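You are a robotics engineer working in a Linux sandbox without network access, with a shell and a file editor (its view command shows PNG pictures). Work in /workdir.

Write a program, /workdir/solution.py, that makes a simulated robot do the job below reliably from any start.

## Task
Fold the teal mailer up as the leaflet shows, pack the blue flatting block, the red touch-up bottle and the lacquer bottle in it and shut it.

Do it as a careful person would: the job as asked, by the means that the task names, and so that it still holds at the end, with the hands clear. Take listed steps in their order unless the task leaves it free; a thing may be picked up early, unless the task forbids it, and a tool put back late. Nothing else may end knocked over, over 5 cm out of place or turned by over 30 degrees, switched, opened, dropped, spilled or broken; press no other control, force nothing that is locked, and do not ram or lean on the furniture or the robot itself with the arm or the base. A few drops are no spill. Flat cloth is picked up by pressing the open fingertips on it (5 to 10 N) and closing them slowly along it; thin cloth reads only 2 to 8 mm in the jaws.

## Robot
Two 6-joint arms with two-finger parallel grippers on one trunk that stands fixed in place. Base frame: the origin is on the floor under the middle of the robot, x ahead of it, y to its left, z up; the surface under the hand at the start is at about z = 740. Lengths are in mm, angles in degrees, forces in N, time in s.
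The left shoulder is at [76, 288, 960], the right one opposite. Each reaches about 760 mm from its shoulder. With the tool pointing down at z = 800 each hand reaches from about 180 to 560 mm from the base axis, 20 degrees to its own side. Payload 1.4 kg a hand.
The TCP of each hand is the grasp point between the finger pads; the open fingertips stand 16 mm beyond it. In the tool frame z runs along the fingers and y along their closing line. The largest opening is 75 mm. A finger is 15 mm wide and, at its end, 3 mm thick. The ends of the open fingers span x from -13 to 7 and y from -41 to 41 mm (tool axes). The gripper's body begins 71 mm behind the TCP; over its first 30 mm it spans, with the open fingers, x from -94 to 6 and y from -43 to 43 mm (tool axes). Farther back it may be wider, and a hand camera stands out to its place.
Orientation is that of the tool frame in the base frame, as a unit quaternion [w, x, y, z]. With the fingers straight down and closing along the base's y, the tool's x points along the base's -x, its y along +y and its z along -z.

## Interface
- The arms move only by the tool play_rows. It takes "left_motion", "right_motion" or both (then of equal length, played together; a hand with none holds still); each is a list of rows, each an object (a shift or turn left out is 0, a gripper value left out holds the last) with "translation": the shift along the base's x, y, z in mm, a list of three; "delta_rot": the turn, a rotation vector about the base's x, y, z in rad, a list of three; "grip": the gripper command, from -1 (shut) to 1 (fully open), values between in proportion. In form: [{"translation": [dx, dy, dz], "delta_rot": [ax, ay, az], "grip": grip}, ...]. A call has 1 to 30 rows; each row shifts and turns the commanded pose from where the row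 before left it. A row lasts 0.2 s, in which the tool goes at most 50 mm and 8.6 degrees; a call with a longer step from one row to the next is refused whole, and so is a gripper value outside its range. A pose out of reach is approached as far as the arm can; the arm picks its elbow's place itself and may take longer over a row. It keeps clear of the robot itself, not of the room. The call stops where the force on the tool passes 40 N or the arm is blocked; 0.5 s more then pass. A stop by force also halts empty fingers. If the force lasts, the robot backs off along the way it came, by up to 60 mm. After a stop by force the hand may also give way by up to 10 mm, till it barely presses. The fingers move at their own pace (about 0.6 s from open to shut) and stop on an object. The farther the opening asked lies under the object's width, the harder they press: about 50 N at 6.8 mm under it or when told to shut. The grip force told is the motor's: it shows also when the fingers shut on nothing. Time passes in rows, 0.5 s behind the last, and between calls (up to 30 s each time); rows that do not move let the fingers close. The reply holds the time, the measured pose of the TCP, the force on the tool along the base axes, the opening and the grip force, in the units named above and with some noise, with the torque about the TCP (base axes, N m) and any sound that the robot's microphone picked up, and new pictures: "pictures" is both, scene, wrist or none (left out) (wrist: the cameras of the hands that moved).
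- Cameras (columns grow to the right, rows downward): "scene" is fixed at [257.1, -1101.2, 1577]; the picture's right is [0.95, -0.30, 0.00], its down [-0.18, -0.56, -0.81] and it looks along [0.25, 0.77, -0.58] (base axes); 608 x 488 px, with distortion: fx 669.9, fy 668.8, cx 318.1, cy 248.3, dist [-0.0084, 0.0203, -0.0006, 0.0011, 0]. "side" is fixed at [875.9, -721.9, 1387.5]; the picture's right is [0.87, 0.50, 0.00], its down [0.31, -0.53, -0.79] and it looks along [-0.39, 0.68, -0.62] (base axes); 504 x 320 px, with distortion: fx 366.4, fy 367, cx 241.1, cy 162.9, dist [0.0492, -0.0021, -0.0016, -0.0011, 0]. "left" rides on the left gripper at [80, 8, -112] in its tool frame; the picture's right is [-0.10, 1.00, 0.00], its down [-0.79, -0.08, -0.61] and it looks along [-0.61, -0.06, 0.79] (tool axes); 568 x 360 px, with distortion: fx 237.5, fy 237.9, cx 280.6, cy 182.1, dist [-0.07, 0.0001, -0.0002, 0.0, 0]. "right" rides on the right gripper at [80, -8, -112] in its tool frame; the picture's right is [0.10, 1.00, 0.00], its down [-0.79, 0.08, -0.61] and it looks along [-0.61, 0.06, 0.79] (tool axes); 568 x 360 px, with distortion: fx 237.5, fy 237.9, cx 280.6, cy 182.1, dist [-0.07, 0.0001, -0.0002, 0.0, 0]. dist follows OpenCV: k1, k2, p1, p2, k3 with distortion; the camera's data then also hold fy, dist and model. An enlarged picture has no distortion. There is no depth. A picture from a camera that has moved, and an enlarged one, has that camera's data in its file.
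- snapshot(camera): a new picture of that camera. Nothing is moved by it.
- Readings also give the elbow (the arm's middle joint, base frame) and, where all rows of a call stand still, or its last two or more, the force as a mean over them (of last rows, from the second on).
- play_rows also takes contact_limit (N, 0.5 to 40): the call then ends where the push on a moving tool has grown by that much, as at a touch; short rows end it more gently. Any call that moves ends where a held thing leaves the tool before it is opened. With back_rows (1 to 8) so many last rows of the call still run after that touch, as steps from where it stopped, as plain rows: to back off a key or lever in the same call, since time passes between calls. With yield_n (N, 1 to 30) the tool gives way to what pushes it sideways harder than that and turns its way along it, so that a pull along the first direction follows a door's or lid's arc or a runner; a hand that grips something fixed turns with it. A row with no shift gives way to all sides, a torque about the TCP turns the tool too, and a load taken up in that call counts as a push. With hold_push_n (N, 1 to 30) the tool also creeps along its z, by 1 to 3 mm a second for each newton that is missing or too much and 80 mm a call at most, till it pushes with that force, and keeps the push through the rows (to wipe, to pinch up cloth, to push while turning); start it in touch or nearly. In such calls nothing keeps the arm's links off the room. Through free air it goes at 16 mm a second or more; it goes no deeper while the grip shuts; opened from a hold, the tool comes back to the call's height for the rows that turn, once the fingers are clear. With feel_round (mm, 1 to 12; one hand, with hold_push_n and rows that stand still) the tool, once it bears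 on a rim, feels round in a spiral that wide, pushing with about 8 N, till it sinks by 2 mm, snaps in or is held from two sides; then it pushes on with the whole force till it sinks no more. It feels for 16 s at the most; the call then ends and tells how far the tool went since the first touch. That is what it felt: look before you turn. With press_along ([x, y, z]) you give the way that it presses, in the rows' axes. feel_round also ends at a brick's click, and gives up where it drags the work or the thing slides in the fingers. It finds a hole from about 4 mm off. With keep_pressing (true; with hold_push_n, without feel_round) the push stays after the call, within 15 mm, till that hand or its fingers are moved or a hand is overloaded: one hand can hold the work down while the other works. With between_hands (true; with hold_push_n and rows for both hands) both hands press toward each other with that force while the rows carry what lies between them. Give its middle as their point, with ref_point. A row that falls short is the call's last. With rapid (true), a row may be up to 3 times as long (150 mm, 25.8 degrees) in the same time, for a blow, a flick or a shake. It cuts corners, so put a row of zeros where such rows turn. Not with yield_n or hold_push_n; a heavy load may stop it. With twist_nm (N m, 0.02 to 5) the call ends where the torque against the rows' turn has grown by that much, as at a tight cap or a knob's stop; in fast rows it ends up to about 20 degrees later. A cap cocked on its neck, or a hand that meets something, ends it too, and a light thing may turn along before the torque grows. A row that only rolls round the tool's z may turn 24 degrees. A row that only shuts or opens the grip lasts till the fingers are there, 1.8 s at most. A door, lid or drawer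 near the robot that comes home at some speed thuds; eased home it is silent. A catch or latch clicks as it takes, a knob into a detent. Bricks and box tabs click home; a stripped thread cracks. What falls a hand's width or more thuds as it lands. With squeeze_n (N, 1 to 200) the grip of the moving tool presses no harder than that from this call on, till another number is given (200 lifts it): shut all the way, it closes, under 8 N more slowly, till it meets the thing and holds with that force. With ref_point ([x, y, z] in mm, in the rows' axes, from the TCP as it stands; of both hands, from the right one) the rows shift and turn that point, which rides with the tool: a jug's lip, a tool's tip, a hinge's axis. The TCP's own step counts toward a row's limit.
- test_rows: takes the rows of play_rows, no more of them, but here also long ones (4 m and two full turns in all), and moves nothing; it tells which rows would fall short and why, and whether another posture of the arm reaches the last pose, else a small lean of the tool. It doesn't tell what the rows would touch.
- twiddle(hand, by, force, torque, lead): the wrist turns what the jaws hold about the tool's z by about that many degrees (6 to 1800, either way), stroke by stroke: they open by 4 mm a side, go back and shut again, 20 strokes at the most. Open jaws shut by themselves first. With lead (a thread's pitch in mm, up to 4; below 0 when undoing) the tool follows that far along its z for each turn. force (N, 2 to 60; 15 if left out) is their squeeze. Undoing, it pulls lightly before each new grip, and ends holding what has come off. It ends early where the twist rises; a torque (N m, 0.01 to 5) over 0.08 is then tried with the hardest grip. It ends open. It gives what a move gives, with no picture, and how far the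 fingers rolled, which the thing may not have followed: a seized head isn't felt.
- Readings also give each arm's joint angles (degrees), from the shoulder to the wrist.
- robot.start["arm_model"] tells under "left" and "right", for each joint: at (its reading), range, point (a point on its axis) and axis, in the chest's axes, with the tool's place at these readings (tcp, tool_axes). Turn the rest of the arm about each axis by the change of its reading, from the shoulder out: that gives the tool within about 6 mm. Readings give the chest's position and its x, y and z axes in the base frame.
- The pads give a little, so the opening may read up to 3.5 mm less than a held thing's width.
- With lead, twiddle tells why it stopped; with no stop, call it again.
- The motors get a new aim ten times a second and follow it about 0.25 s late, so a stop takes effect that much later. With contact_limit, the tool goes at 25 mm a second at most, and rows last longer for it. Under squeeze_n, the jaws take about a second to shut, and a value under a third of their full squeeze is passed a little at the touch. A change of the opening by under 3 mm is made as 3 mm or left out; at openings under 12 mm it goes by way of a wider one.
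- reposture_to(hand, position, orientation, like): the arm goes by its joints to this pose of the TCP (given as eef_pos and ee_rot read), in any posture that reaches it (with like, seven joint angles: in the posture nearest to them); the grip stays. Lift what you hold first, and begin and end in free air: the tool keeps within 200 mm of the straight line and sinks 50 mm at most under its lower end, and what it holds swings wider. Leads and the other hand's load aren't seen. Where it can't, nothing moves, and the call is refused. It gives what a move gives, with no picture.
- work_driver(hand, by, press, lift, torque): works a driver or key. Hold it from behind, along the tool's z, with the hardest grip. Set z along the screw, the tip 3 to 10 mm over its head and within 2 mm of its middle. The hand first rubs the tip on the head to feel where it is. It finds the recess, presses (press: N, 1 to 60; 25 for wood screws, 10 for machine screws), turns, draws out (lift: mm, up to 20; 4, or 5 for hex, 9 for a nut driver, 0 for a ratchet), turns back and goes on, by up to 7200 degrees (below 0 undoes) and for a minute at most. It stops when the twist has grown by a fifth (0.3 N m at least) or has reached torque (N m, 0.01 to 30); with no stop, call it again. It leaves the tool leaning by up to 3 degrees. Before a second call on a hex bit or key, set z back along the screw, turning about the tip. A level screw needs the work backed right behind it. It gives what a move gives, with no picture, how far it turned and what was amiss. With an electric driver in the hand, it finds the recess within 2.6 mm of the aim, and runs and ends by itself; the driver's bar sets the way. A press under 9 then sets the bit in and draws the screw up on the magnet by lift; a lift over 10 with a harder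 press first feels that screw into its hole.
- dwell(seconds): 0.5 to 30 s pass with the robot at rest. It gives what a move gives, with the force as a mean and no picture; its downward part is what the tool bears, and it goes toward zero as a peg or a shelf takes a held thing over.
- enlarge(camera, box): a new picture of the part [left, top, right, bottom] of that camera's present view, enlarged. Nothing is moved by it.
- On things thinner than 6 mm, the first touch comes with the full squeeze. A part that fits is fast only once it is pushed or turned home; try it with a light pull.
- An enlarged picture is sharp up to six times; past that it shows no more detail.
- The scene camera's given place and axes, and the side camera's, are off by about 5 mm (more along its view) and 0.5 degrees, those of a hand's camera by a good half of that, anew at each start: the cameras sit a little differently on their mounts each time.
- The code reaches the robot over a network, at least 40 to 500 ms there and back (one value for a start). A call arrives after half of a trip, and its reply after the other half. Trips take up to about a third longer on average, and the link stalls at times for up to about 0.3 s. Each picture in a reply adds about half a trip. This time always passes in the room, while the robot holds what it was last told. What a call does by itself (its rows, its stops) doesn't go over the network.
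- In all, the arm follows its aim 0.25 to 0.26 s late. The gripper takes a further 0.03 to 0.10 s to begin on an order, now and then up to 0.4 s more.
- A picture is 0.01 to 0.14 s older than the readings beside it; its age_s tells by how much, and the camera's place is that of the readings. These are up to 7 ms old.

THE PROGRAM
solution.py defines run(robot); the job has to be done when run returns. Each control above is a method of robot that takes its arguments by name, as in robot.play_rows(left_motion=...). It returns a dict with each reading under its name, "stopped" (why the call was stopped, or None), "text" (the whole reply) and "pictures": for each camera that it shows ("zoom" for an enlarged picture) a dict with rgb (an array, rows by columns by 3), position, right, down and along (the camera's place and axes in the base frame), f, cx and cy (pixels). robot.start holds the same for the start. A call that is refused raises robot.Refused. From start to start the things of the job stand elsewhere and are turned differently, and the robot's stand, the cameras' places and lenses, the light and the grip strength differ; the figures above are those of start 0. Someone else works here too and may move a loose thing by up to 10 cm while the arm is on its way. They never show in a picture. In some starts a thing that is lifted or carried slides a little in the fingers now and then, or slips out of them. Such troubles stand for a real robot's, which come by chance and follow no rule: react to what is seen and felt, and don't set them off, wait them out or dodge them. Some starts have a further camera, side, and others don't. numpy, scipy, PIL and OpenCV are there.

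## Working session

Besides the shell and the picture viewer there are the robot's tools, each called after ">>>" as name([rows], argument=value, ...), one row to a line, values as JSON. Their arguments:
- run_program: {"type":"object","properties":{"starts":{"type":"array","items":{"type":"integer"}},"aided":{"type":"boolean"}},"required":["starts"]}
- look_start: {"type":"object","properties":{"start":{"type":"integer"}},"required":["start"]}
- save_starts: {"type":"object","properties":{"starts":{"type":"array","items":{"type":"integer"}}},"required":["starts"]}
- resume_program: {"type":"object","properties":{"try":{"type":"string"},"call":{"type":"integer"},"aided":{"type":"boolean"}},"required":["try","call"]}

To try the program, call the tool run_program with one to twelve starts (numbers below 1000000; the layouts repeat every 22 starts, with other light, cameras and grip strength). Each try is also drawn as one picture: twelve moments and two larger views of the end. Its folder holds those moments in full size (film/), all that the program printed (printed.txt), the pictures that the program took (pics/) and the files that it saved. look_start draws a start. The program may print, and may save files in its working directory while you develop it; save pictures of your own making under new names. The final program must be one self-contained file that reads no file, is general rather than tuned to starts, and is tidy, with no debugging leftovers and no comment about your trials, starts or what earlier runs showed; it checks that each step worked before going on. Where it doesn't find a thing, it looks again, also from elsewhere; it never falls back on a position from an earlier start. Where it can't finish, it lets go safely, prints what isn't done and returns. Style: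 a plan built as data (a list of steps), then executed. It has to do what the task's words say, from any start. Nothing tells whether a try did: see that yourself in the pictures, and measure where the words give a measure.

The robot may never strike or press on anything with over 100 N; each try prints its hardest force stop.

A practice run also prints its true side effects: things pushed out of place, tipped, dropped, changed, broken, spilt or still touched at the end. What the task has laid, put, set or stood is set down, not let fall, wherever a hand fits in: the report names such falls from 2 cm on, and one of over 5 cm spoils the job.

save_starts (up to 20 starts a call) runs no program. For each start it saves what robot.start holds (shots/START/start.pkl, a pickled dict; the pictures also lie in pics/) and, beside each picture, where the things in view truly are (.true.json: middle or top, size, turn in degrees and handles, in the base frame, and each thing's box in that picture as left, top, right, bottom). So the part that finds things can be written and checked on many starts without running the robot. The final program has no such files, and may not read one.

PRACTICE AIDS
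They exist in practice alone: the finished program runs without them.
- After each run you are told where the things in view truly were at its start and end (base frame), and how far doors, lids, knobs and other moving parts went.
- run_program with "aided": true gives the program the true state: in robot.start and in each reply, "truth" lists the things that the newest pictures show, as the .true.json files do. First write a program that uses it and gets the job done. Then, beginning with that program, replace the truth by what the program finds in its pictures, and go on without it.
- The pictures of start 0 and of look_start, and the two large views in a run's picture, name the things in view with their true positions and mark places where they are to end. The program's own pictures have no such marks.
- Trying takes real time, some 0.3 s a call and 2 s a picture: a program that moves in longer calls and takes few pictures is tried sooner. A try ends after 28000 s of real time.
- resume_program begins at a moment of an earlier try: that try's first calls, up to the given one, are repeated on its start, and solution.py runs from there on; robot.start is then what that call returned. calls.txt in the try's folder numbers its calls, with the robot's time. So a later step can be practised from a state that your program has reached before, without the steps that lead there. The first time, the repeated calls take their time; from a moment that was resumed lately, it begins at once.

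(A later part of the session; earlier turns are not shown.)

```bash
cd /workdir && cat src/k_plan.py src/z_dev.py src/y_flags.py mk.sh
```

```text
# ---------------------------------------------------------------- the plan

def make_plan():
    """Stages as (what it achieves, steps). A stage whose steps run into trouble is begun again."""
    plan = [
        ("find the blank and the things to pack", [(find_blank,), (calibrate,), (find_things,), (find_bench_edge,)]),
        ("turn the blank to face the robot", [(clear_bench,), (turn_blank,), (calibrate,), (find_bench_edge,), (clear_bench,)]),
        ("crease the front and back walls", [(turn_blank,), (overhang_front,), (lift_blank,), (take_front,), (fold_back,),
                                             (check, "back", 22, 100), (check, "front", 22, 100)]),
        ("fold the front and back walls up", [(fold_front,), (press_back,), (check, "back", 72, 100), (check, "front", 60, 100)])]
    plan += [(f"fold the {hand} {wall} ear in",
              [(hold_front, OTHER[hand]), (fold_ear, hand, wall), (check, f"{hand} {wall} ear", 65, 125)])
             for hand in HANDS for wall in ("front", "back")]
    for hand in HANDS[::-1]:
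        plan += [(f"fold the {hand} side wall up and lock it",
                  [(hold_front, OTHER[hand]), (fold_ear, hand, "front"), (fold_ear, hand, "back"), (right_back, hand),
                   (raise_side, hand), (lock_side, hand)]),
                 (f"press the {hand} side wall home", [(let_go,), (seat_side, hand)])]
    plan += [(f"pack the {thing.name}", [(pack, thing.colour)]) for thing in make_things()]
    plan += [(f"fold the {hand} wing in", [(hold_front, OTHER[hand]), (fold_wing, hand), (check, f"{hand} wing", 86, 112)])
             for hand in HANDS]
    plan += [("fold the tuck flap in", [(let_go,), (fold_tuck,), (check, "tuck", 30, 70)]),
             ("shut the lid", [(tuck_in,), (check, "lid", 70, 115), (press_lid,), (check, "lid", 85, 115)])]
    return plan


def back_off(rig):
    """Let go of whatever is held and draw both hands clear."""
    for hand, arm in rig.arms.items():
        rig.bear(hand, NO_PUSH, 3)
        rig.grip(hand, min(75, arm.gap + 30), squeeze_n=200)
        if hand == rig.holder:
            rig.shift(hand, 75 * UP, step=15)
        elif arm.tip()[2] < TABLE + 200:
            draw_back(rig, hand, 70)
            rig.shift(hand, vec(0, 80 * OUTWARD[hand], 30))
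        rest(rig, hand)
    rig.holder = None


def achieve(rig, goal, steps, attempts=3):
    for attempt in range(attempts):
        try:
            if attempt and rig.edge:
                moved(rig, 12, front=(None, 7), back=(None, 7))
                survey(rig, tries=60)
            for step, *arguments in steps:
                step(rig, *arguments)
            return True
        except (Trouble, rig.robot.Refused) as trouble:
            print(f"Could not {goal}: {trouble}")
            back_off(rig)
    return False


def run(robot):
    rig, plan = Rig(robot), make_plan()
    for index, (goal, steps) in enumerate(plan):
        if not achieve(rig, goal, steps):
            print("Not done: " + "; ".join(goal for goal, _ in plan[index:]))
            return
    rest(rig)
    print("The mailer is folded, packed and shut.")
# ---------------------------------------------------------------- DEV ONLY
import os, pickle, traceback
np.set_printoptions(precision=1, suppress=True, linewidth=220, legacy='1.25')
_log = open('log.txt', 'w'); TRUTH = {}
def _fmt(x):
    if isinstance(x, (float, np.floating)): return '%.2f' % x if abs(x) < 2 else '%.1f' % x
    if isinstance(x, (list, tuple)): return '[' + ' '.join(_fmt(y) for y in x) + ']'
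    if isinstance(x, dict): return '{' + ' '.join(f'{k}:{_fmt(v)}' for k, v in x.items()) + '}'
    return ' '.join(str(x).split())
def note(*a): print(*[_fmt(x) for x in a], file=_log, flush=True)
def _short(n):
    n = n[12:].replace(' wall top', ' top').replace(' wall', '').replace('lid wing', 'wing').replace(' flap', ''); return n
class Spy:
    def __init__(s, robot, n=0): s.r = robot; s.n = n; s.start = robot.start; s.Refused = robot.Refused; s.fresh = {}; s.note(robot.start)
    def note(s, r):
        for l in r.get('text', '').split('\n'):
            if l and not l.startswith(('time', 'left_', 'right_', 'chest', 'left joints allow', 'right joints allow', 'taken', 'mean')) and 'times; it has' not in l and 'stops so far' not in l: note('  #', s.n, l[:260])
        for t in r.get('truth') or []:
            if isinstance(t, dict) and ('bottle' in t['name'] or 'block' in t['name']) and t['name'] in TRUTH and np.linalg.norm(np.subtract(t['centre'], TRUTH[t['name']]['centre'])) > 4: note('  ! moved', s.n, t['name'][:7], TRUTH[t['name']]['centre'], t['centre'], t['tilt'])
            if isinstance(t, dict): TRUTH[t['name']] = s.fresh[t['name']] = t
    def __getattr__(s, name):
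        def call(**k):
            s.n += 1
            try: r = getattr(s.r, name)(**k)
            except s.Refused as e: note('  # REFUSED', s.n, str(e)[:260]); raise
            s.note(r); s.last = r; return r
        return call
def truth_of(n):
    t = TRUTH.get(n); return 'T%s y%s t%s' % ([round(x) for x in t['centre']], t['yaw'], t['tilt']) if t else ''
def keep(rig, v):
    _save(rig, v, False); pickle.dump(dict(image=v.image.astype(np.uint8), p=v.p, R=v.R, f=v.f, c=v.centre, dist=v.dist, truth=dict(rig.robot.fresh)), open('i%03d.pkl' % rig.robot.n, 'wb'))
def _abbr(n): return ''.join(w[0] for w in n.split()).upper() if ' ' in n else n
def truth_line(rig):
    f = rig.robot.fresh; m = f.get('teal mailer')
    return ('%s y%s t%s ' % (m['centre'], m['yaw'], m['tilt']) if m else '') + ' '.join('%s=%.*f' % (_abbr(_short(n)), FINE, t['now']) for n, t in sorted(f.items()) if 'now' in t and abs(t['now']) > 1.5 and (not ONLY or _abbr(_short(n)) in ONLY))
def _save(rig, v, overlay):
    k = 1.0 if v.size[0] > 560 else 1.2
    im = cv2.resize(v.image[..., ::-1].clip(0, 255).astype(np.uint8), None, fx=k, fy=k)
    if overlay:
        e = expected_edges(rig.mailer.frames(), v); d, ok = find_edges(v, e, 3)
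        for p, o in zip(e['pixel'], ok): cv2.circle(im, (round(k * p[0]), round(k * p[1])), 1, (0, 255, 255) if o else (0, 0, 255), -1)
    cv2.imwrite('v%03d_%s.jpg' % (rig.robot.n, v.name), im)
def _keep(rig, views, before=None):
    arms = rig.arms
    pickle.dump(dict(views=views, x=before or (rig.known.x, rig.known.cov), truth=dict(rig.robot.fresh), arms=arms), open('k%03d.pkl' % rig.robot.n, 'wb'))
def peek(rig, *cams, half=230.):
    rig.robot.fresh = {}
    for c in cams: _save(rig, rig.picture(c, rig.mailer.at(0, 20, 50), half), False)
    note('   peek', rig.robot.n, truth_line(rig))
_look = Rig.look
_vinit = View.__init__
def _dev_vinit(s, name, picture, arm=None): _vinit(s, name, picture, arm); s.raw = picture if arm or picture['f'] > 700 else None
View.__init__ = _dev_vinit
def _dev_look(rig, *cams, **k):
    before = (rig.known.x.copy(), rig.known.cov.copy())
    rig.robot.fresh = {}; views = _look(rig, *cams, **k); m = rig.mailer
    if getattr(rig, 'loud', 0) and abs(m['back']) > 20: pickle.dump(dict(pics=[v.raw for v in views], q=[getattr(v, 'q', None) for v in views], tool=[getattr(v, 'tool_R', None) for v in views], names=cams, x=before, truth=dict(rig.robot.fresh), k=k), open('k%03d.pkl' % rig.robot.n, 'wb'))
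    if getattr(rig, 'loud', 0) and not rig.known.cov[0, 0]:
        for v in views: _save(rig, v, True)
        note('   look', rig.robot.n, rig.shares, m.state[:6], ' '.join('%s=%.0f' % (_abbr(n), m[n]) for n in CREASES if abs(m[n]) > 1.5), '| true', truth_line(rig))
    return views
Rig.look = _dev_look
_trace = open('trace.txt', 'w'); _take = Rig.take
def _dev_take(rig, reply):
    r = _take(rig, reply); m = rig.mailer
    print(rig.robot.n, traceback.extract_stack()[-4].name, ' | '.join('%s tip%s aim%s g%.0f F%s' % (h[0], _fmt(m.local(a.tip()).round().astype(int)), _fmt(m.local(a.aim[0] + a.aim[1] @ TIP).round().astype(int)), a.gap, _fmt((a.force @ m.R).round().astype(int))) for h, a in rig.arms.items()), file=_trace, flush=True)
    return r
Rig.take = _dev_take
def _dump(rig, name):
    r, rig.robot = rig.robot, None
    import copyreg, io
    class P(pickle.Pickler):
        def reducer_override(s, o):
            if type(o) in (Rig, Arm, Estimate, View, Mailer, Thing): return (object.__new__, (object,)) if 0 else (dict, (), None, None, iter([('__cls__', type(o).__name__)] + list(vars(o).items())))
            return NotImplemented
    P(open(name, 'wb')).dump((rig, r.n, TRUTH)); rig.robot = r
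def _revive(o, seen):
    if id(o) in seen: return seen[id(o)]
    if isinstance(o, dict):
        if '__cls__' in o:
            x = seen[id(o)] = object.__new__(globals()[o['__cls__']]); vars(x).update({k: _revive(v, seen) for k, v in o.items() if k != '__cls__'}); return x
        x = seen[id(o)] = {}; x.update({k: _revive(v, seen) for k, v in o.items()}); return x
    if isinstance(o, list): return [_revive(v, seen) for v in o]
    return o
def run(robot):
    first = 0
    if RESUME:
        first = RESUME[1]; d, n, t = pickle.load(open('../%s/ck%d.pkl' % (RESUME[0] if '_' in RESUME[0] else RESUME[0] + '_' + os.getcwd().split('_')[-1], first), 'rb')); rig = _revive(d, {}); TRUTH.update(t); rig.robot = Spy(robot, n); vars(rig).setdefault('locked', set()); [vars(a).setdefault('push', np.zeros(3)) for a in rig.arms.values()]
    else: rig = Rig(Spy(robot))
    plan = make_plan(); rig.loud = 1
    def logged(step):
        def call(rig, *a):
            if step is not check: note('--', step.__name__, a, rig.robot.n)
            try: step(rig, *a)
            except Exception as e: note('FAILED', rig.robot.n, [f.name for f in traceback.extract_tb(e.__traceback__)][1:], repr(e), '' if isinstance(e, Trouble) else traceback.format_exc()[-400:]); raise
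        return call
    try:
        for i, (goal, steps) in list(enumerate(plan))[first:LAST]:
            note('== step', i, goal, 'call', rig.robot.n); _dump(rig, 'ck%d.pkl' % i)
            if not achieve(rig, goal, [(logged(f), *a) for f, *a in steps], ATTEMPTS): return
        if LAST is None: rest(rig)
        note('== end', i + 1, 'call', rig.robot.n); _dump(rig, 'ck%d.pkl' % (i + 1))
    except Exception as e: note('CRASH', traceback.format_exc()[-500:])

# forced slips for practice: DROP = {colour: [(u, v, w), ...]}
_carry = carry
def carry(rig, thing, route, goal):
    if rig.locked and DROP.get(thing.colour) and abs(rig.mailer.local(goal[0])[0]) < 77:
        u, v, w = DROP[thing.colour].pop(0); m = rig.mailer
        p = goal[0] + m.at(u, v, w) - vec(*(goal[0] + goal[1] @ TIP)[:2], TABLE)
        rig.move(thing.hand, *route[:-2], (vec(p[0], p[1], route[-1][0][2] + 14), goal[1]), (p, goal[1]), step=25)
        width = rig.arms[thing.hand].gap; rig.grip(thing.hand, width + 10); rig.wait(1); note('DROPPED', truth_of(thing.name))
        thing.p = vec(*rig.arms[thing.hand].tip()[:2], thing.p[2])
        release(rig, thing, min(75, width + 12), max(0, TABLE + 120 - rig.arms[thing.hand].tip()[2]) * UP); rig.recover(thing.hand); look_again(rig, thing)
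        return False
    return _carry(rig, thing, route, goal)
FINE=0; ONLY=[]; ATTEMPTS=3; DROP={}
#!/bin/bash
# mk.sh [last] [run step]
cd /workdir; { cat src/[a-z]_*.py; echo "LAST=${1:-None}"; if [ -n "$2" ]; then echo "RESUME=('$2',$3)"; else echo "RESUME=None"; fi; } > solution.py
python -m pyflakes solution.py 2>/dev/null | head; python -c "import ast;ast.parse(open('solution.py').read())"
[ -n "$2" ] && grep "== \(step\|end\) $3 " runs/$2*/log.txt; true
```

```bash
cd /workdir && cat src/a_geo.py src/b_arm.py src/e_rig.py
```

```text
import re

import cv2
import numpy as np
from scipy.spatial.transform import Rotation

TABLE = 740.0
CARD = 3.0
UP = np.array([0.0, 0.0, 1.0])
TIP = np.array([0.0, 0.0, 16.0])
CORNER = np.array([5.0, 0.0, 16.0])
HANDS = ("left", "right")
OTHER = {"left": "right", "right": "left"}
OUTWARD = {"left": 1, "right": -1}


class Trouble(Exception):
    """A step did not come out as it should."""


# ---------------------------------------------------------------- geometry

def vec(*values):
    return np.array(values, float)


def unit(v):
    return np.asarray(v, float) / np.linalg.norm(v)


def limited(v, most):
    return v * most / max(most, np.linalg.norm(v))


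def sin(degrees):
    return np.sin(np.radians(degrees))


def cos(degrees):
    return np.cos(np.radians(degrees))


def wrap(degrees):
    return (degrees + 180) % 360 - 180


def heading(degrees):
    return vec(cos(degrees), sin(degrees), 0)


def bearing(v):
    return np.degrees(np.arctan2(v[1], v[0]))


def rot(rotvec):
    return cv2.Rodrigues(np.asarray(rotvec, float))[0]


def turn(axis, degrees):
    return rot(np.asarray(axis, float) * np.radians(degrees))


def rotvec(R):
    return Rotation.from_matrix(R).as_rotvec()


def inside(polygon, points):
    a, b = polygon, np.roll(polygon, -1, 0)
    x, y = points[:, :1], points[:, 1:2]
    cut = (b[:, 0] - a[:, 0]) * (y - a[:, 1]) / (b[:, 1] - a[:, 1] + 1e-12) + a[:, 0]
    return (((a[:, 1] > y) != (b[:, 1] > y)) & (x < cut)).sum(1) % 2 == 1


# ---------------------------------------------------------------- the mailer
# Its frame lies under the middle of the floor panel: u to the right, v toward the lid, w up.

def make_panels():
    """name: (parent, point on the crease, axis that folds it inward, outline on the flat blank)"""
    def arc(u, v, radius, first, last, n):
        return [(u + radius * cos(t), v + radius * sin(t)) for t in np.linspace(first, last, n)]

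    def strip(u0, u1, half0, half1):
        return [(u0, -half0), (u1, -half1), (u1, half1), (u0, half0)]

    def band(half, v0, v1):
        return [(-half, v0), (half, v0), (half, v1), (-half, v1)]

    panels = {
        "floor": (None, (0, 0), (1, 0), band(85.7, -49, 49)),
        "front": ("floor", (0, -49), (-1, 0),
                  [(-82.4, -49), (-82.4, -114)] + arc(0, -114, 11, 180, 0, 7) + [(82.4, -114), (82.4, -49)]),
        "back": ("floor", (0, 49), (1, 0), band(82.4, 49, 114)),
        "lid": ("back", (0, 114), (1, 0), band(74.4, 114, 208.6)),
        "tuck": ("lid", (0, 208.6), (1, 0),
                 [(-69.4, 208.6), (69.4, 208.6)] + arc(45.4, 243, 24, 0, 90, 5) + arc(-45.4, 243, 24, 90, 180, 5)),
    }
    ear = [(82.4, 52), (123, 52), (126.5, 55.5), (126.5, 97), (102, 111), (82.4, 112)]
    wing = [(74.4, 117), (84, 118), (94, 122), (104, 129), (116, 140), (129.5, 156), (129.5, 182), (74.4, 202)]
    for sign, side in ((-1, "left "), (1, "right ")):
        for name, parent, outline in (
                ("front ear", "front", [(u, -v) for u, v in ear[::-1]]),
                ("back ear", "back", ear),
                ("wing", "lid", wing),
                ("outer", "floor", strip(85.7, 150.8, 50, 50)),
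                ("top", side + "outer", strip(150.8, 157.5, 46, 46)),
                ("inner", side + "top", strip(157.5, 219.5, 46, 43.5))):
            panels[side + name] = (parent, (sign * outline[0][0], 0), (0, -sign),
                                   [(sign * u, v) for u, v in outline[::sign]])
    return {name: (parent, vec(*point, CARD / 2), vec(*axis, 0), np.array(outline, float))
            for name, (parent, point, axis, outline) in panels.items()}


def make_rim(spacing=4.0):
    """Points along all outlines: their panel, place, outward direction and whether they lie on a crease."""
    rows = []
    for index, name in enumerate(NAMES):
        outline = PANELS[name][3]
        for a, b in zip(outline, np.roll(outline, -1, 0)):
            n = max(1, round(np.linalg.norm(b - a) / spacing))
            out = unit([b[1] - a[1], a[0] - b[0]])
            points = a + np.outer((np.arange(n) + 0.5) / n, b - a)
            crease = np.any([inside(PANELS[m][3], points + 0.4 * out) for m in NAMES if m != name], 0)
            rows += [(index, *point, *out, flag) for point, flag in zip(points, crease)]
    rows = np.array(rows)
    return rows[:, 0].astype(int), rows[:, 1:3], rows[:, 3:5], rows[:, 5] > 0


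def hangs_on(name, crease):
    return name is not None and (name == crease or hangs_on(PANELS[name][0], crease))


PANELS = make_panels()
NAMES = list(PANELS)
CREASES = NAMES[1:]
RIM_PANEL, RIM_POINT, RIM_OUT, RIM_CREASE = make_rim()
HANGS_ON = np.array([[hangs_on(name, crease) for crease in CREASES] for name in NAMES])


class Mailer:
    """Its state: place (3), tilt about x and y, yaw, then the angle of every crease (mm, degrees)."""
    KEYS = ["x", "y", "z", "tilt x", "tilt y", "yaw"] + CREASES

    def __init__(self, state):
        self.state = np.array(state, float)
        self.p = self.state[:3]
        self.R = rot(np.radians([state[3], state[4], 0])) @ turn(UP, state[5])
        self.u, self.v = self.R[:, 0], self.R[:, 1]

    @classmethod
    def lying(cls, x, y, yaw):
        return cls([x, y, TABLE, 0, 0, yaw] + [0] * len(CREASES))

    def __getitem__(self, key):
        return self.state[self.KEYS.index(key)]

    def at(self, u, v, w=0.0):
        return self.p + self.R @ vec(u, v, w)

    def local(self, points):
        return (points - self.p) @ self.R

    def frames(self):
        frames = {"floor": (self.R, self.p)}
        for name, angle in zip(CREASES, self.state[6:]):
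            parent, point, axis, _ = PANELS[name]
            R, p = frames[parent]
            fold = turn(axis, angle)
            frames[name] = (R @ fold, p + R @ (point - fold @ point))
        return frames

    def on(self, panel, u, v, w=CARD / 2):
        """Where a point of the flat blank is now."""
        R, p = self.frames()[panel]
        return p + R @ vec(u, v, w)


# ---------------------------------------------------------------- the arms

class Arm:
    """One arm's kinematics, and the errors between its readings and where the hand truly is.

    error: joint offsets (6, degrees), sag under its weight (6, degrees), camera mount (3 mm, 3 degrees).
    """
    JOINTS = [0, 1, 3, 4, 5, 6]
    ERROR_SPREAD = vec(1.2, 1.8, 2.2, 3, 3, 3, 0, .3, .5, .7, .3, 0, 2.2, 2.2, 2.2, .3, .3, .3)
    PLAY_SPREAD = vec(.1, .1, .12, .25, .25, .25)
    STIFFNESS = vec(80, 80, 80, 10, 10, 10)

    def __init__(self, name, start):
        model, chest = start["arm_model"][name], np.array(start["chest position"], float)
        self.name = name
        self.q0 = np.array(model["at"], float)[self.JOINTS]
        self.limits = np.array(model["range"], float)[self.JOINTS]
        self.points = np.array(model["point"], float)[self.JOINTS] + chest
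        self.axes = np.array([unit(model["axis"][j]) for j in self.JOINTS])
        self.tcp = np.array(model["tcp"], float) + chest
        self.R0 = Rotation.from_matrix(np.array(model["tool_axes"]).T).as_matrix()
        self.base = vec(*self.points[0][:2], TABLE)
        self.error = np.zeros(18)
        self.read(start)
        self.resync()
        self.unsure = False

    def read(self, reply):
        self.q = np.array(reply[self.name + "_joint angles"], float)[self.JOINTS]
        self.read_p = np.array(reply[self.name + "_eef_pos"], float)
        self.read_R = Rotation.from_quat(np.roll(reply[self.name + "_ee_rot"], -1)).as_matrix()
        self.gap = reply[self.name + "_finger_gap"]
        self.force = np.array(reply[self.name + "_force"], float)

    def resync(self):
        """After a stop the robot's command is where the hand has got to."""
        self.command, self.aim, self.aim_q = (self.read_p, self.read_R), self.pose(), self.q
        self.push, self.unsure = np.zeros(3), True

    def forward(self, q):
        R, t, points, axes = np.eye(3), np.zeros(3), [], []
        for point, axis, angle in zip(self.points, self.axes, q - self.q0):
            points.append(R @ point + t)
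            axes.append(R @ axis)
            joint = turn(axis, angle)
            R, t = R @ joint, t + R @ (point - joint @ point)
        return R @ self.tcp + t, R @ self.R0, np.array(points), np.array(axes)

    def inverse(self, p, R, q=None):
        """Joint angles for a pose, and how far they keep from their limits (below zero: out of reach)."""
        q = vec(bearing(p - self.base), 40, 90, 35, 90, 0) if q is None else q
        for _ in range(30):
            p_now, R_now, points, axes = self.forward(q)
            miss = np.r_[p - p_now, 200 * rotvec(R @ R_now.T)]
            if np.linalg.norm(miss) < 0.2:
                q = wrap(q)
                return q, np.minimum(q - self.limits[:, 0], self.limits[:, 1] - q).min()
            J = np.vstack([np.cross(axes, p_now - points).T, 200 * axes.T])
            step = np.degrees(J.T @ np.linalg.solve(J @ J.T + 9 * np.eye(6), miss))
            q = q + step * min(1, 25 / np.abs(step).max())
        return np.clip(wrap(q), *self.limits.T), -90.0

    def offsets(self, q, error):
        p, _, points, axes = self.forward(q)
        return error[:6] + error[6:12] * (np.cross(p - points, -UP) * axes).sum(1) / 400

    def drift(self, q, error, play=0):
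        """The rigid motion (R, t) from the hand as read at these joint angles to the true hand."""
        p0, R0 = self.forward(q)[:2]
        p1, R1 = self.forward(q + self.offsets(q, error) + play)[:2]
        return R1 @ R0.T, p1 - R1 @ R0.T @ p0

    def pose(self):
        R, t = self.drift(self.q, self.error)
        return R @ self.read_p + t, R @ self.read_R

    def tip(self, offset=TIP):
        p, R = self.pose()
        return p + R @ offset

    def command_for(self, p, R, push=np.zeros(3)):
        """The pose to ask for so that the hand truly goes to (p, R) while its fingertips push with a force."""
        q, margin = self.inverse(p, R, self.aim_q)
        if margin > -20:
            self.aim_q = q - self.offsets(q, self.error)
        drift, t = self.drift(self.aim_q, self.error)
        p0, R0, points, axes = self.forward(self.aim_q)
        give = np.cross(axes, p0 + R0 @ TIP - points) @ push / 1000 / self.STIFFNESS
        p1, R1 = self.forward(self.aim_q + np.degrees(give))[:2]
        return drift.T @ (p - t) + p1 - p0, R1 @ R0.T @ drift.T @ R


def tool(along, closing, camera):
    """The hand's orientation: fingers along one direction, closing along another, its camera toward a third."""
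    z = unit(along)
    x = unit(np.cross(closing, z))
    x = x if x @ camera > 0 else -x
    return np.column_stack([x, np.cross(z, x), z])


def leaning(toward, tilt):
    """A direction that leans from straight down toward a level one."""
    return unit([toward[0], toward[1], 0]) * sin(tilt) - UP * cos(tilt)


def raised(pose, height):
    return pose[0] + height * UP, pose[1]


def tip_at(point, R, offset=TIP):
    """The pose that puts a point of the hand (the fingertips, unless told otherwise) at a place."""
    return point - R @ offset, R


# ---------------------------------------------------------------- moving and looking

class Rig:
    """The robot, moved in true poses."""

    def __init__(self, robot):
        self.robot = robot
        self.arms = {hand: Arm(hand, robot.start) for hand in HANDS}
        self.known = Estimate(self.arms)
        self.fixed = {name: View(name, picture) for name, picture in robot.start["pictures"].items() if name not in HANDS}
        self.things = make_things()
        self.edge = None
        self.holder = None
        self.locked = set()
        self.stopped = None
        self.clicks = 0

    @property
    def mailer(self):
        return self.known.mailer

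    def take(self, reply):
        self.clicks += sum(line.count("click") for line in reply["text"].split("\n") if line.startswith("heard"))
        for arm in self.arms.values():
            if arm.name + "_eef_pos" in reply:
                arm.read(reply)
        return reply

    def line(self, hand, poses, step=35.0, swing=7.0):
        """Poses a row apart, on straight lines from the hand's present aim through the given ones."""
        (p, R), path = self.arms[hand].aim, []
        for p_next, R_next in poses:
            change = rotvec(R_next @ R.T)
            n = int(np.ceil(max(np.linalg.norm(p_next - p) / step, np.degrees(np.linalg.norm(change)) / swing, 0.5)))
            path += [(p + (p_next - p) * t, rot(change * t) @ R) for t in np.arange(1, n + 1) / n]
            p, R = p_next, R_next
        return path

    def rows(self, hand, marks):
        """The robot's rows for marks of (pose, gap, push)."""
        arm, rows = self.arms[hand], []
        for pose, gap, push in marks:
            (p, R), (p_next, R_next) = arm.command, arm.command_for(*pose, push)
            shift, change = limited(p_next - p, 48), limited(rotvec(R_next @ R.T), 0.147)
            rows.append({"translation": shift.tolist(), "delta_rot": change.tolist()})
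            if gap is not None:
                rows[-1]["grip"] = float(np.clip(gap / 37.5 - 1, -1, 1))
            arm.command, arm.aim, arm.push = (p + shift, rot(change) @ R), pose, push
        return rows

    def play(self, paths, gaps=None, pushes=None, sliding=False, **options):
        """Run paths {hand: poses}, together. False if it was cut short.

        gaps {hand: opening, or one for each pose}; pushes {hand: force to build up on the way and then keep}.
        sliding: card is meant to slide between the fingers, so that its leaving them does not end the move.
        """
        n, done, marks = max(len(path) for path in paths.values()), 0, {}
        for hand, path in paths.items():
            before, gap, push = self.arms[hand].push, (gaps or {}).get(hand), (pushes or {}).get(hand)
            ramped = np.linspace(before, before if push is None else push, n + 1)[1:]
            marks[hand] = [(path[k], gap[k] if np.ndim(gap) else gap, ramped[i])
                           for i, k in enumerate(np.arange(n) * len(path) // n)]
        while done < n:
            rows = {hand + "_motion": self.rows(hand, marks[hand][done:done + 30]) for hand in marks}
            reply = self.take(self.robot.play_rows(**rows, **options))
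            self.stopped = reply["stopped"] or ("out of reach" if "out of reach" in reply["text"] else None)
            if not self.stopped:
                done += 30
            elif sliding and "left the tool" in self.stopped:
                row = re.search(r"stopped in row (\d+)", reply["text"])
                done, n = done + (int(row[1]) if row else 30), n + 1
                for hand, arm in self.arms.items():
                    marks.setdefault(hand, [(arm.aim, None, arm.push)] * (n - 1)).append(marks[hand][-1])
                    arm.command, arm.unsure = (arm.read_p, arm.read_R), True
            else:
                for hand in HANDS if reply["stopped"] else paths:
                    self.arms[hand].resync()
                return False
        return True

    def move(self, hand, *poses, gap=None, push=None, step=35.0, swing=7.0, **options):
        return self.play({hand: self.line(hand, poses, step, swing)}, {hand: gap}, {hand: push}, **options)

    def bear(self, hand, push, rows=5):
        return self.play({hand: [self.arms[hand].aim] * rows}, pushes={hand: push})

    def recover(self, hand):
        """After a stop the robot's command isn't known exactly: set it anew, in free air."""
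        arm = self.arms[hand]
        if arm.unsure or np.linalg.norm(arm.read_p - arm.command[0]) > 16:
            p, R = arm.command_for(*arm.aim)
            self.take(self.robot.reposture_to(hand=hand, position=p.tolist(), like=np.insert(arm.q, 2, 0).tolist(),
                                              orientation=np.roll(Rotation.from_matrix(R).as_quat(), 1).tolist()))
            arm.command, arm.unsure = (p, R), False

    def shift(self, hand, by, **options):
        p, R = self.arms[hand].aim
        return self.move(hand, (p + by, R), **options)

    def grip(self, hand, gap, **options):
        return self.play({hand: [self.arms[hand].aim] * 2}, {hand: gap}, **options)

    def wait(self, seconds):
        self.take(self.robot.dwell(seconds=seconds))

    def picture(self, name, around=None, half=300.0):
        if name in HANDS:
            arm = self.arms[name]
            for _ in range(4):
                before = arm.read_p
                reply = self.take(self.robot.snapshot(camera=name))
                if np.linalg.norm(arm.read_p - before) < 0.6:
                    break
                note("  unsteady", np.linalg.norm(arm.read_p - before))
            return self.known.place(View(name, reply["pictures"][name], arm))
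        if around is None:
            return self.known.place(View(name, self.take(self.robot.snapshot(camera=name))["pictures"][name]))
        camera = self.known.place(self.fixed[name])
        size = camera.size / 2 * min(1, 2 * half * camera.f[0] / np.linalg.norm(around - camera.p) / camera.size[0])
        middle = np.clip(camera.project(around), size, camera.size - size)
        box = [int(round(value)) for value in np.r_[middle - size, middle + size]]
        return self.known.place(View(name, self.take(self.robot.enlarge(camera=name, box=box))["pictures"]["zoom"]))

    def look(self, *cameras, tries=0):
        """Fit the mailer to new pictures. The arms' errors may change with it, and their aims are kept true."""
        before = {hand: arm.drift(arm.aim_q, arm.error) for hand, arm in self.arms.items()}
        views = [self.picture(name, self.mailer.at(0, 30, 40)) for name in cameras]
        self.shares = self.known.fit_any(views, tries)
        for hand, arm in self.arms.items():
            (R0, t0), (R1, t1), (p, R) = before[hand], arm.drift(arm.aim_q, arm.error), arm.aim
            arm.aim = (R1 @ R0.T @ (p - t0) + t1, R1 @ R0.T @ R)
        if max(self.shares) < 0.2 and len(cameras) > 1:
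            raise Trouble("the mailer is not where it should be")
        return views
```

```bash
cd /workdir && cat src/f_steps.py
```

```text
# ---------------------------------------------------------------- steps
AHEAD = vec(1, 0, 0)
TOWARD_ROBOT = -AHEAD
NO_PUSH = np.zeros(3)
OVERHANG = 36


def rest_pose(hand):
    return vec(290, 330 * OUTWARD[hand], 960), tool(-UP, vec(0, 1, 0), TOWARD_ROBOT)


def reaching(arm, point, tilt, roll=0):
    """Fingers leaning away from the arm's base, the camera on the near side unless rolled."""
    out = unit([*(point - arm.base)[:2], 0])
    return tool(leaning(out, tilt), np.cross(UP, out), -out - UP) @ turn(UP, roll * OUTWARD[arm.name])


def steepest(arm, point, roll=0):
    """Fingertips at a point, leaning no more than the reach asks for."""
    for tilt in range(0, 61, 4):
        pose = tip_at(point, reaching(arm, point, tilt, roll))
        if arm.inverse(*pose)[1] > 12:
            return pose
    raise Trouble(f"the {arm.name} hand cannot reach {point.round()}")


def watching(arm, target, distance, tilt, roll, clear=0):
    """A pose from which the hand's camera looks at a target, tipped up by some degrees to keep the fingers clear of it."""
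    R = reaching(arm, target, tilt + clear, roll)
    return target - R @ (vec(80, 0, -112) + distance * vec(-sin(38 - clear), 0, cos(38 - clear))), R


def rest(rig, *hands):
    hands = hands or HANDS
    paths = {}
    for hand in hands:
        p, R = rig.arms[hand].aim
        paths[hand] = rig.line(hand, [(vec(p[0], p[1], max(p[2], 880)), R), rest_pose(hand)])
    rig.play(paths)
    for hand in hands:
        rig.recover(hand)


def find_blank(rig):
    """Look from the resting place, and from others if the blank is not seen well enough from there."""
    rest(rig)
    for x, y in [(None, None)] + LOOKOUTS:
        views = [rig.picture(hand) if x is None else look_out(rig, hand, x, max(y, 200)) for hand in HANDS]
        m, share = match_blank(views + [rig.picture("scene")])
        note("blank", m.state[[0, 1, 5]], share, truth_of("teal mailer"))
        if share > 0.65:
            rig.known.suppose({"x": (m["x"], 15), "y": (m["y"], 15), "z": (TABLE, 0), "yaw": (m["yaw"], 3)})
            rig.look("scene", tries=40)
            return
    raise Trouble("the blank is nowhere to be seen")


def calibrate(rig):
    """Look at the flat blank from several sides, which tells how the arms' readings are off."""
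    first = rig.edge is None
    rig.known.doubt_cameras()
    moved(rig, 10)
    rest(rig)
    rig.look("scene")
    for hand in HANDS:
        arm, count, shares = rig.arms[hand], 0, []
        rest(rig, OTHER[hand])
        for tilt, roll in ((0, 0), (20, 0), (15, 70), (35, 60), (15, -60)):
            for distance in (260, 320, 380, 440):
                p, R = watching(arm, rig.mailer.at(0, 40), distance, tilt, roll)
                if p[2] > TABLE + 85 and arm.inverse(p, R)[1] > 8:
                    rig.move(hand, (p, R), gap=75)
                    if first and count < 3:
                        rig.known.fit_fingertips(rig.picture(hand))
                    rig.look(hand, tries=80 if first and count < 3 else 0)
                    shares.append(rig.shares[0])
                    count += 1
                    break
        note(hand, shares, rig.mailer.state[[0, 1, 5]], truth_of("teal mailer"))
    rest(rig)
    rig.look("scene")
    note("scene", rig.shares, rig.known.x[36:42], rig.known.x[:6], rig.known.x[18:24])
    rig.known.trust_cameras()


def edge_profile(view, xs):
    """For each x, along how much of that line the picture shows the bench beginning."""
    pixels = view.project(bench_grid(np.r_[xs[0] - vec(3, 2, 1), xs, xs[-1] + vec(1, 2, 3)], np.arange(-380, 500, 4)))
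    colour = np.log(view.sample(view.image, pixels) + 15)
    usable = view.shows(pixels) & (view.sample(cv2.dilate(view.teal, np.ones((5, 5))), pixels) < 0.04)
    usable = usable[:, 6:] & usable[:, :-6] & (view.sample(view.colours["bench"], pixels)[:, 6:] > 0.5)
    change = cv2.blur(colour[:, 6:] - colour[:, :-6], (1, 7))
    change = np.linalg.norm(change, axis=2) + 2 * np.abs(change[..., 0] - change[..., 2])
    return np.convolve((change / (change + 0.3) * ramp(change, 0.08, 0.2) * usable).mean(0), np.ones(5) / 5, "same")


def at_the_edge(x, upright=228):
    """The left hand's orientation for pressing down near the bench's edge: it leans away from the robot's stand."""
    return tool(leaning(TOWARD_ROBOT, np.clip((upright - x) / 1.8, 0, 33)), AHEAD, vec(0, 1, 0))


def feel_bench(rig, x):
    """Whether the left fingertips meet the bench so far out. None if they cannot get there."""
    point = max((vec(x, y, TABLE) for y in (90, 20, 160)),
                key=lambda point: min(150, *(np.linalg.norm(thing.p - point) for thing in rig.things)))
    R = at_the_edge(x, 260)
    reached = rig.move("left", tip_at(point + 90 * UP, R), tip_at(point + 12 * UP, R), gap=0, step=25)
    if reached:
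        settle(rig, "left", point, (1, 1, 0))
        reached = rig.shift("left", -30 * UP, step=4)
    depth = TABLE - rig.arms["left"].tip()[2]
    note("feel", x, depth, reached, rig.arms["left"].tip(), rig.arms["left"].force)
    rig.move("left", tip_at(point + 90 * UP, R), step=15)
    rig.recover("left")
    return bool(depth < 8) if reached else None


def guess_bench_edge(rig):
    """The bench's front edge is a line that three cameras agree on, with bench to be felt beyond it and none before it."""
    xs = np.arange(170, min(400, rig.mailer.at(0, BALANCE.imag)[0]))
    profiles = [edge_profile(rig.picture(name), xs) for name in ("scene", *HANDS)]
    agreed = sum(np.sqrt(np.convolve(profile, np.hanning(19), "same")) for profile in profiles)
    for _ in range(5):
        x = xs[agreed.argmax()]
        note("guess", x, agreed.max())
        if x > 218 and feel_bench(rig, x - 19):
            agreed *= xs < x - 12
        elif feel_bench(rig, x + 16) is False:
            agreed *= xs > x + 12
        else:
            return x
    raise Trouble("the edge of the bench is nowhere to be found")


def find_bench_edge(rig):
    """A look from right above the edge tells it exactly."""
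    rough = rig.edge or guess_bench_edge(rig)
    rig.move("left", (vec(rough + 30, 90, 900), tool(-UP, AHEAD, vec(0, 1, 0))), gap=75)
    near = rough + np.arange(-14, 15)
    close = edge_profile(rig.picture("left"), near)
    rig.edge = float(near[close.argmax()])
    note("edge", rig.edge, close.max(), rough)
    rest(rig, "left")


def fingertip_at(arm, point):
    """Shut fingertips at a point, leaning no more than the reach asks for."""
    tilt = np.clip((np.linalg.norm((point - arm.base)[:2]) - 450) / 4, 0, 48)
    return tip_at(point, reaching(arm, point, tilt), CORNER)


def settle(rig, hand, goal, axes=(1, 1, 1), offset=TIP, within=2.0, tries=3, step=8):
    """The soft arm stops short: ask for more till a point of the hand is at its goal."""
    for _ in range(tries):
        miss = (goal - rig.arms[hand].tip(offset)) * axes
        if np.linalg.norm(miss) < within:
            break
        rig.shift(hand, miss * min(1, 20 / np.linalg.norm(miss)), step=step)


def sweep(rig, hand, against, facing, angles, force, most=25.0):
    """Push a panel round its crease, asking for more wherever the fingertips lag behind the arc."""
    arm, extra = rig.arms[hand], np.zeros(3)
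    for angle in angles:
        p, R = against(angle)
        for _ in range(3):
            rig.move(hand, (p + extra, R), step=6, push=force * facing(angle))
            lag = p + R @ TIP - arm.tip()
            extra = np.clip(limited(extra + 0.7 * lag, most), vec(-most, -most, -6), most)
            if np.linalg.norm(lag) < (3 if angle == angles[-1] else 7):
                break


def press_on(rig, hand, point, R, force=12, gap=0, hover=60):
    rig.move(hand, tip_at(point + hover * UP, R), gap=gap)
    rig.recover(hand)
    rig.move(hand, tip_at(point + 10 * UP, R), step=20)
    rig.move(hand, tip_at(point, R), step=4)
    rig.bear(hand, -force * UP, 6)


def lift_off(rig, hand, height=80):
    p, R = rig.arms[hand].pose()
    rig.move(hand, (p + 3 * UP, R), (p + 8 * UP, R), push=NO_PUSH)
    rig.shift(hand, (height - 8) * UP)


BALANCE = 55j
HULL = np.array([s * u + 1j * v for s in (-1, 1) for u, v in ((82, -114), (126, -100), (220, -44), (220, 44), (129, 182), (60, 262))])
PUSHES = [(s * u + 1j * v, s * du + 1j * dv) for s in (-1, 1) for u, v, du, dv in (
    (45, -114, 0, 1), (126.5, -80, -1, 0), (190, -45, 0, 1), (219.5, 22, -1, 0), (219.5, -22, -1, 0), (190, 45, 0, -1),
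    (129.5, 168, -1, 0), (105, 191, -0.34, -0.94), (69.4, 232, -1, 0), (25, 267, 0, -1))]


def spin(degrees):
    return np.exp(1j * np.radians(degrees))


def off_the_blank(u, v):
    """How far points lie outside the flat blank."""
    return np.minimum.reduce([np.maximum(np.abs(u) - half, np.abs(v - middle) - depth)
                              for half, middle, depth in ((220, 0, 50), (130, 44, 158), (70, 238, 29))])


def pushed(rig, middle, yaw, steps=26):
    """What pushing on an edge would do to the flat blank, 10 mm a step. Places on the bench are complex numbers here.

    For each push and step: where the fingertip is, the blank's middle and yaw, and the hand that can do it.
    """
    lever = np.repeat([point - BALANCE for point, _ in PUSHES], 3)
    normal = np.repeat([way for _, way in PUSHES], 3)
    way = 10 * normal * np.tile(spin(vec(-20, 0, 20)), len(PUSHES))
    rate = np.degrees((np.conj(lever) * way).imag / (135 ** 2 + np.abs(lever) ** 2))
    yaws = yaw + rate[:, None] * np.arange(steps + 1)
    contact = middle + spin(yaw) * lever[:, None] + np.cumsum(spin(yaws) * way[:, None], 1) - spin(yaw) * way[:, None]
    finger = contact - 6 * spin(yaws) * normal[:, None]
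    finger[:, 0] -= 18 * spin(yaw) * normal
    middles = contact - spin(yaws) * lever[:, None]
    far = np.array([np.maximum.accumulate(np.abs(finger - complex(*rig.arms[hand].base[:2])), 1) for hand in HANDS])
    hull = middles[..., None] + spin(yaws)[..., None] * (HULL - BALANCE)
    outside = np.maximum.reduce([170 - hull.real, hull.real - rig.edge - 460, np.abs(hull.imag) - 300]).max(2).clip(0)
    worse = np.maximum.accumulate((outside - outside[:, :1]).clip(0), 1)
    possible = (far.min(0) < 620) & (np.minimum.accumulate(finger.real, 1) > rig.edge + 18)
    for thing in rig.things:
        place = complex(*thing.p[:2])
        local = (place - middles) / spin(yaws) + BALANCE
        pushed_along = (20 + thing.size[0] / 2 - off_the_blank(local.real, local.imag)).clip(0)
        worse += np.maximum.accumulate((pushed_along - pushed_along[:, :1]).clip(0), 1)
        possible &= np.minimum.accumulate(np.abs(finger - place), 1) > 60
    effort = np.where(possible, 2 * worse + 0.4 * np.arange(steps + 1) + 0.1 * (far.min(0) - 500).clip(0), np.inf)
    return finger, middles, yaws, far.argmin(0), effort


def turn_blank(rig):
    """Push the flat blank round till its front faces the robot, a little way in from the edge of the bench."""
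    goal = rig.edge + 114 + 55 + 35

    def miss(middle, yaw):
        return 2.5 * np.abs(wrap(yaw + 90)) + np.abs(middle - goal)

    for _ in range(12):
        m = rig.mailer
        middle = complex(*m.at(0, BALANCE.imag)[:2])
        if abs(wrap(m["yaw"] + 90)) < 14 and -25 < (middle - goal).real < 70 and abs(middle.imag) < 50:
            return
        finger, middles, yaws, hands, effort = pushed(rig, middle, m["yaw"])
        now = miss(middles, yaws) + effort
        choices = []
        for push in np.argsort(now[:, 2:].min(1))[:30]:
            for n in {2 + now[push, 2:].argmin(), 8, 16}:
                after = pushed(rig, middles[push, n], yaws[push, n])
                then = (miss(*after[1:3]) + after[4]).min() + effort[push, n]
                choices.append((then + 0.4 * now[push, n], push, n))
        _, push, n = min(choices)
        hand = HANDS[hands[push, n]]
        arm, path = rig.arms[hand], [vec(z.real, z.imag, TABLE) for z in finger[push, :n + 1]]
        origin = middles[push, n] - spin(yaws[push, n]) * BALANCE
        note("stroke", hand, m.local(path[0]), path[0], path[-1], vec(origin.real, origin.imag, wrap(yaws[push, n])))
        rest(rig, OTHER[hand])
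        touch_down(rig, {hand: path[0]})
        rig.move(hand, *[fingertip_at(arm, point - 4 * UP) for point in path[1:]], step=15)
        lift_off(rig, hand, 150)
        for key, value, spread in (("x", origin.real, 8 + n), ("y", origin.imag, 8 + n), ("yaw", yaws[push, n], 3 + n / 2)):
            rig.known.expect(key, value, spread)
        rig.look("left", "right", "scene", tries=60)
    raise Trouble("the blank would not turn to face the robot")


def touch_down(rig, points):
    for height, step in ((60, 35), (10, 20), (-4, 4)):
        rig.play({hand: rig.line(hand, [fingertip_at(rig.arms[hand], point + height * UP)], step)
                  for hand, point in points.items()}, dict.fromkeys(points, 0))


def overhang_front(rig):
    """Both hands push on the side walls' far edges till the front wall stands out over the edge of the bench."""
    for _ in range(3):
        m = rig.mailer
        overhang = rig.edge - m.at(-45, -114)[0]
        note("overhang", overhang, m.state[[0, 1, 5]])
        if abs(overhang - OVERHANG) < 9 and abs(wrap(m["yaw"] + 90)) < 4:
            return
        starts = {hand: m.at(-185 * OUTWARD[hand], 45 + 24) for hand in HANDS}
        ends = {hand: vec(rig.edge - OVERHANG + 4 + 114 + 45, m["y"] + 185 * OUTWARD[hand], TABLE) for hand in HANDS}
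        touch_down(rig, starts)
        level = max(min(point[0] for point in starts.values()), ends["left"][0])
        for x in (level, ends["left"][0]):
            rig.play({h: rig.line(h, [fingertip_at(rig.arms[h], vec(x + 2, ends[h][1], TABLE - 4))], 8) for h in HANDS})
        for hand in HANDS:
            settle(rig, hand, ends[hand], (1, 0, 0), vec(8, 0, 16), within=1.5)
        rig.play({h: rig.line(h, [(rig.arms[h].pose()[0] + by, rig.arms[h].aim[1]) for by in (vec(8, 0, 6), vec(-60, 0, 140))]) for h in HANDS})
        for key, value, spread in (("x", rig.edge - OVERHANG + 114, 6), ("y", m["y"], 15), ("yaw", -90, 3)):
            rig.known.expect(key, value, spread)
        rig.look("left", "right", "scene", tries=30)
    raise Trouble("the blank would not slide to the edge of the bench")


def lower_tip(R, gap):
    """The inner corner of the lower fingertip, in the tool's axes."""
    return vec(0, -np.sign(R[2, 1]) * gap / 2, 16)
```

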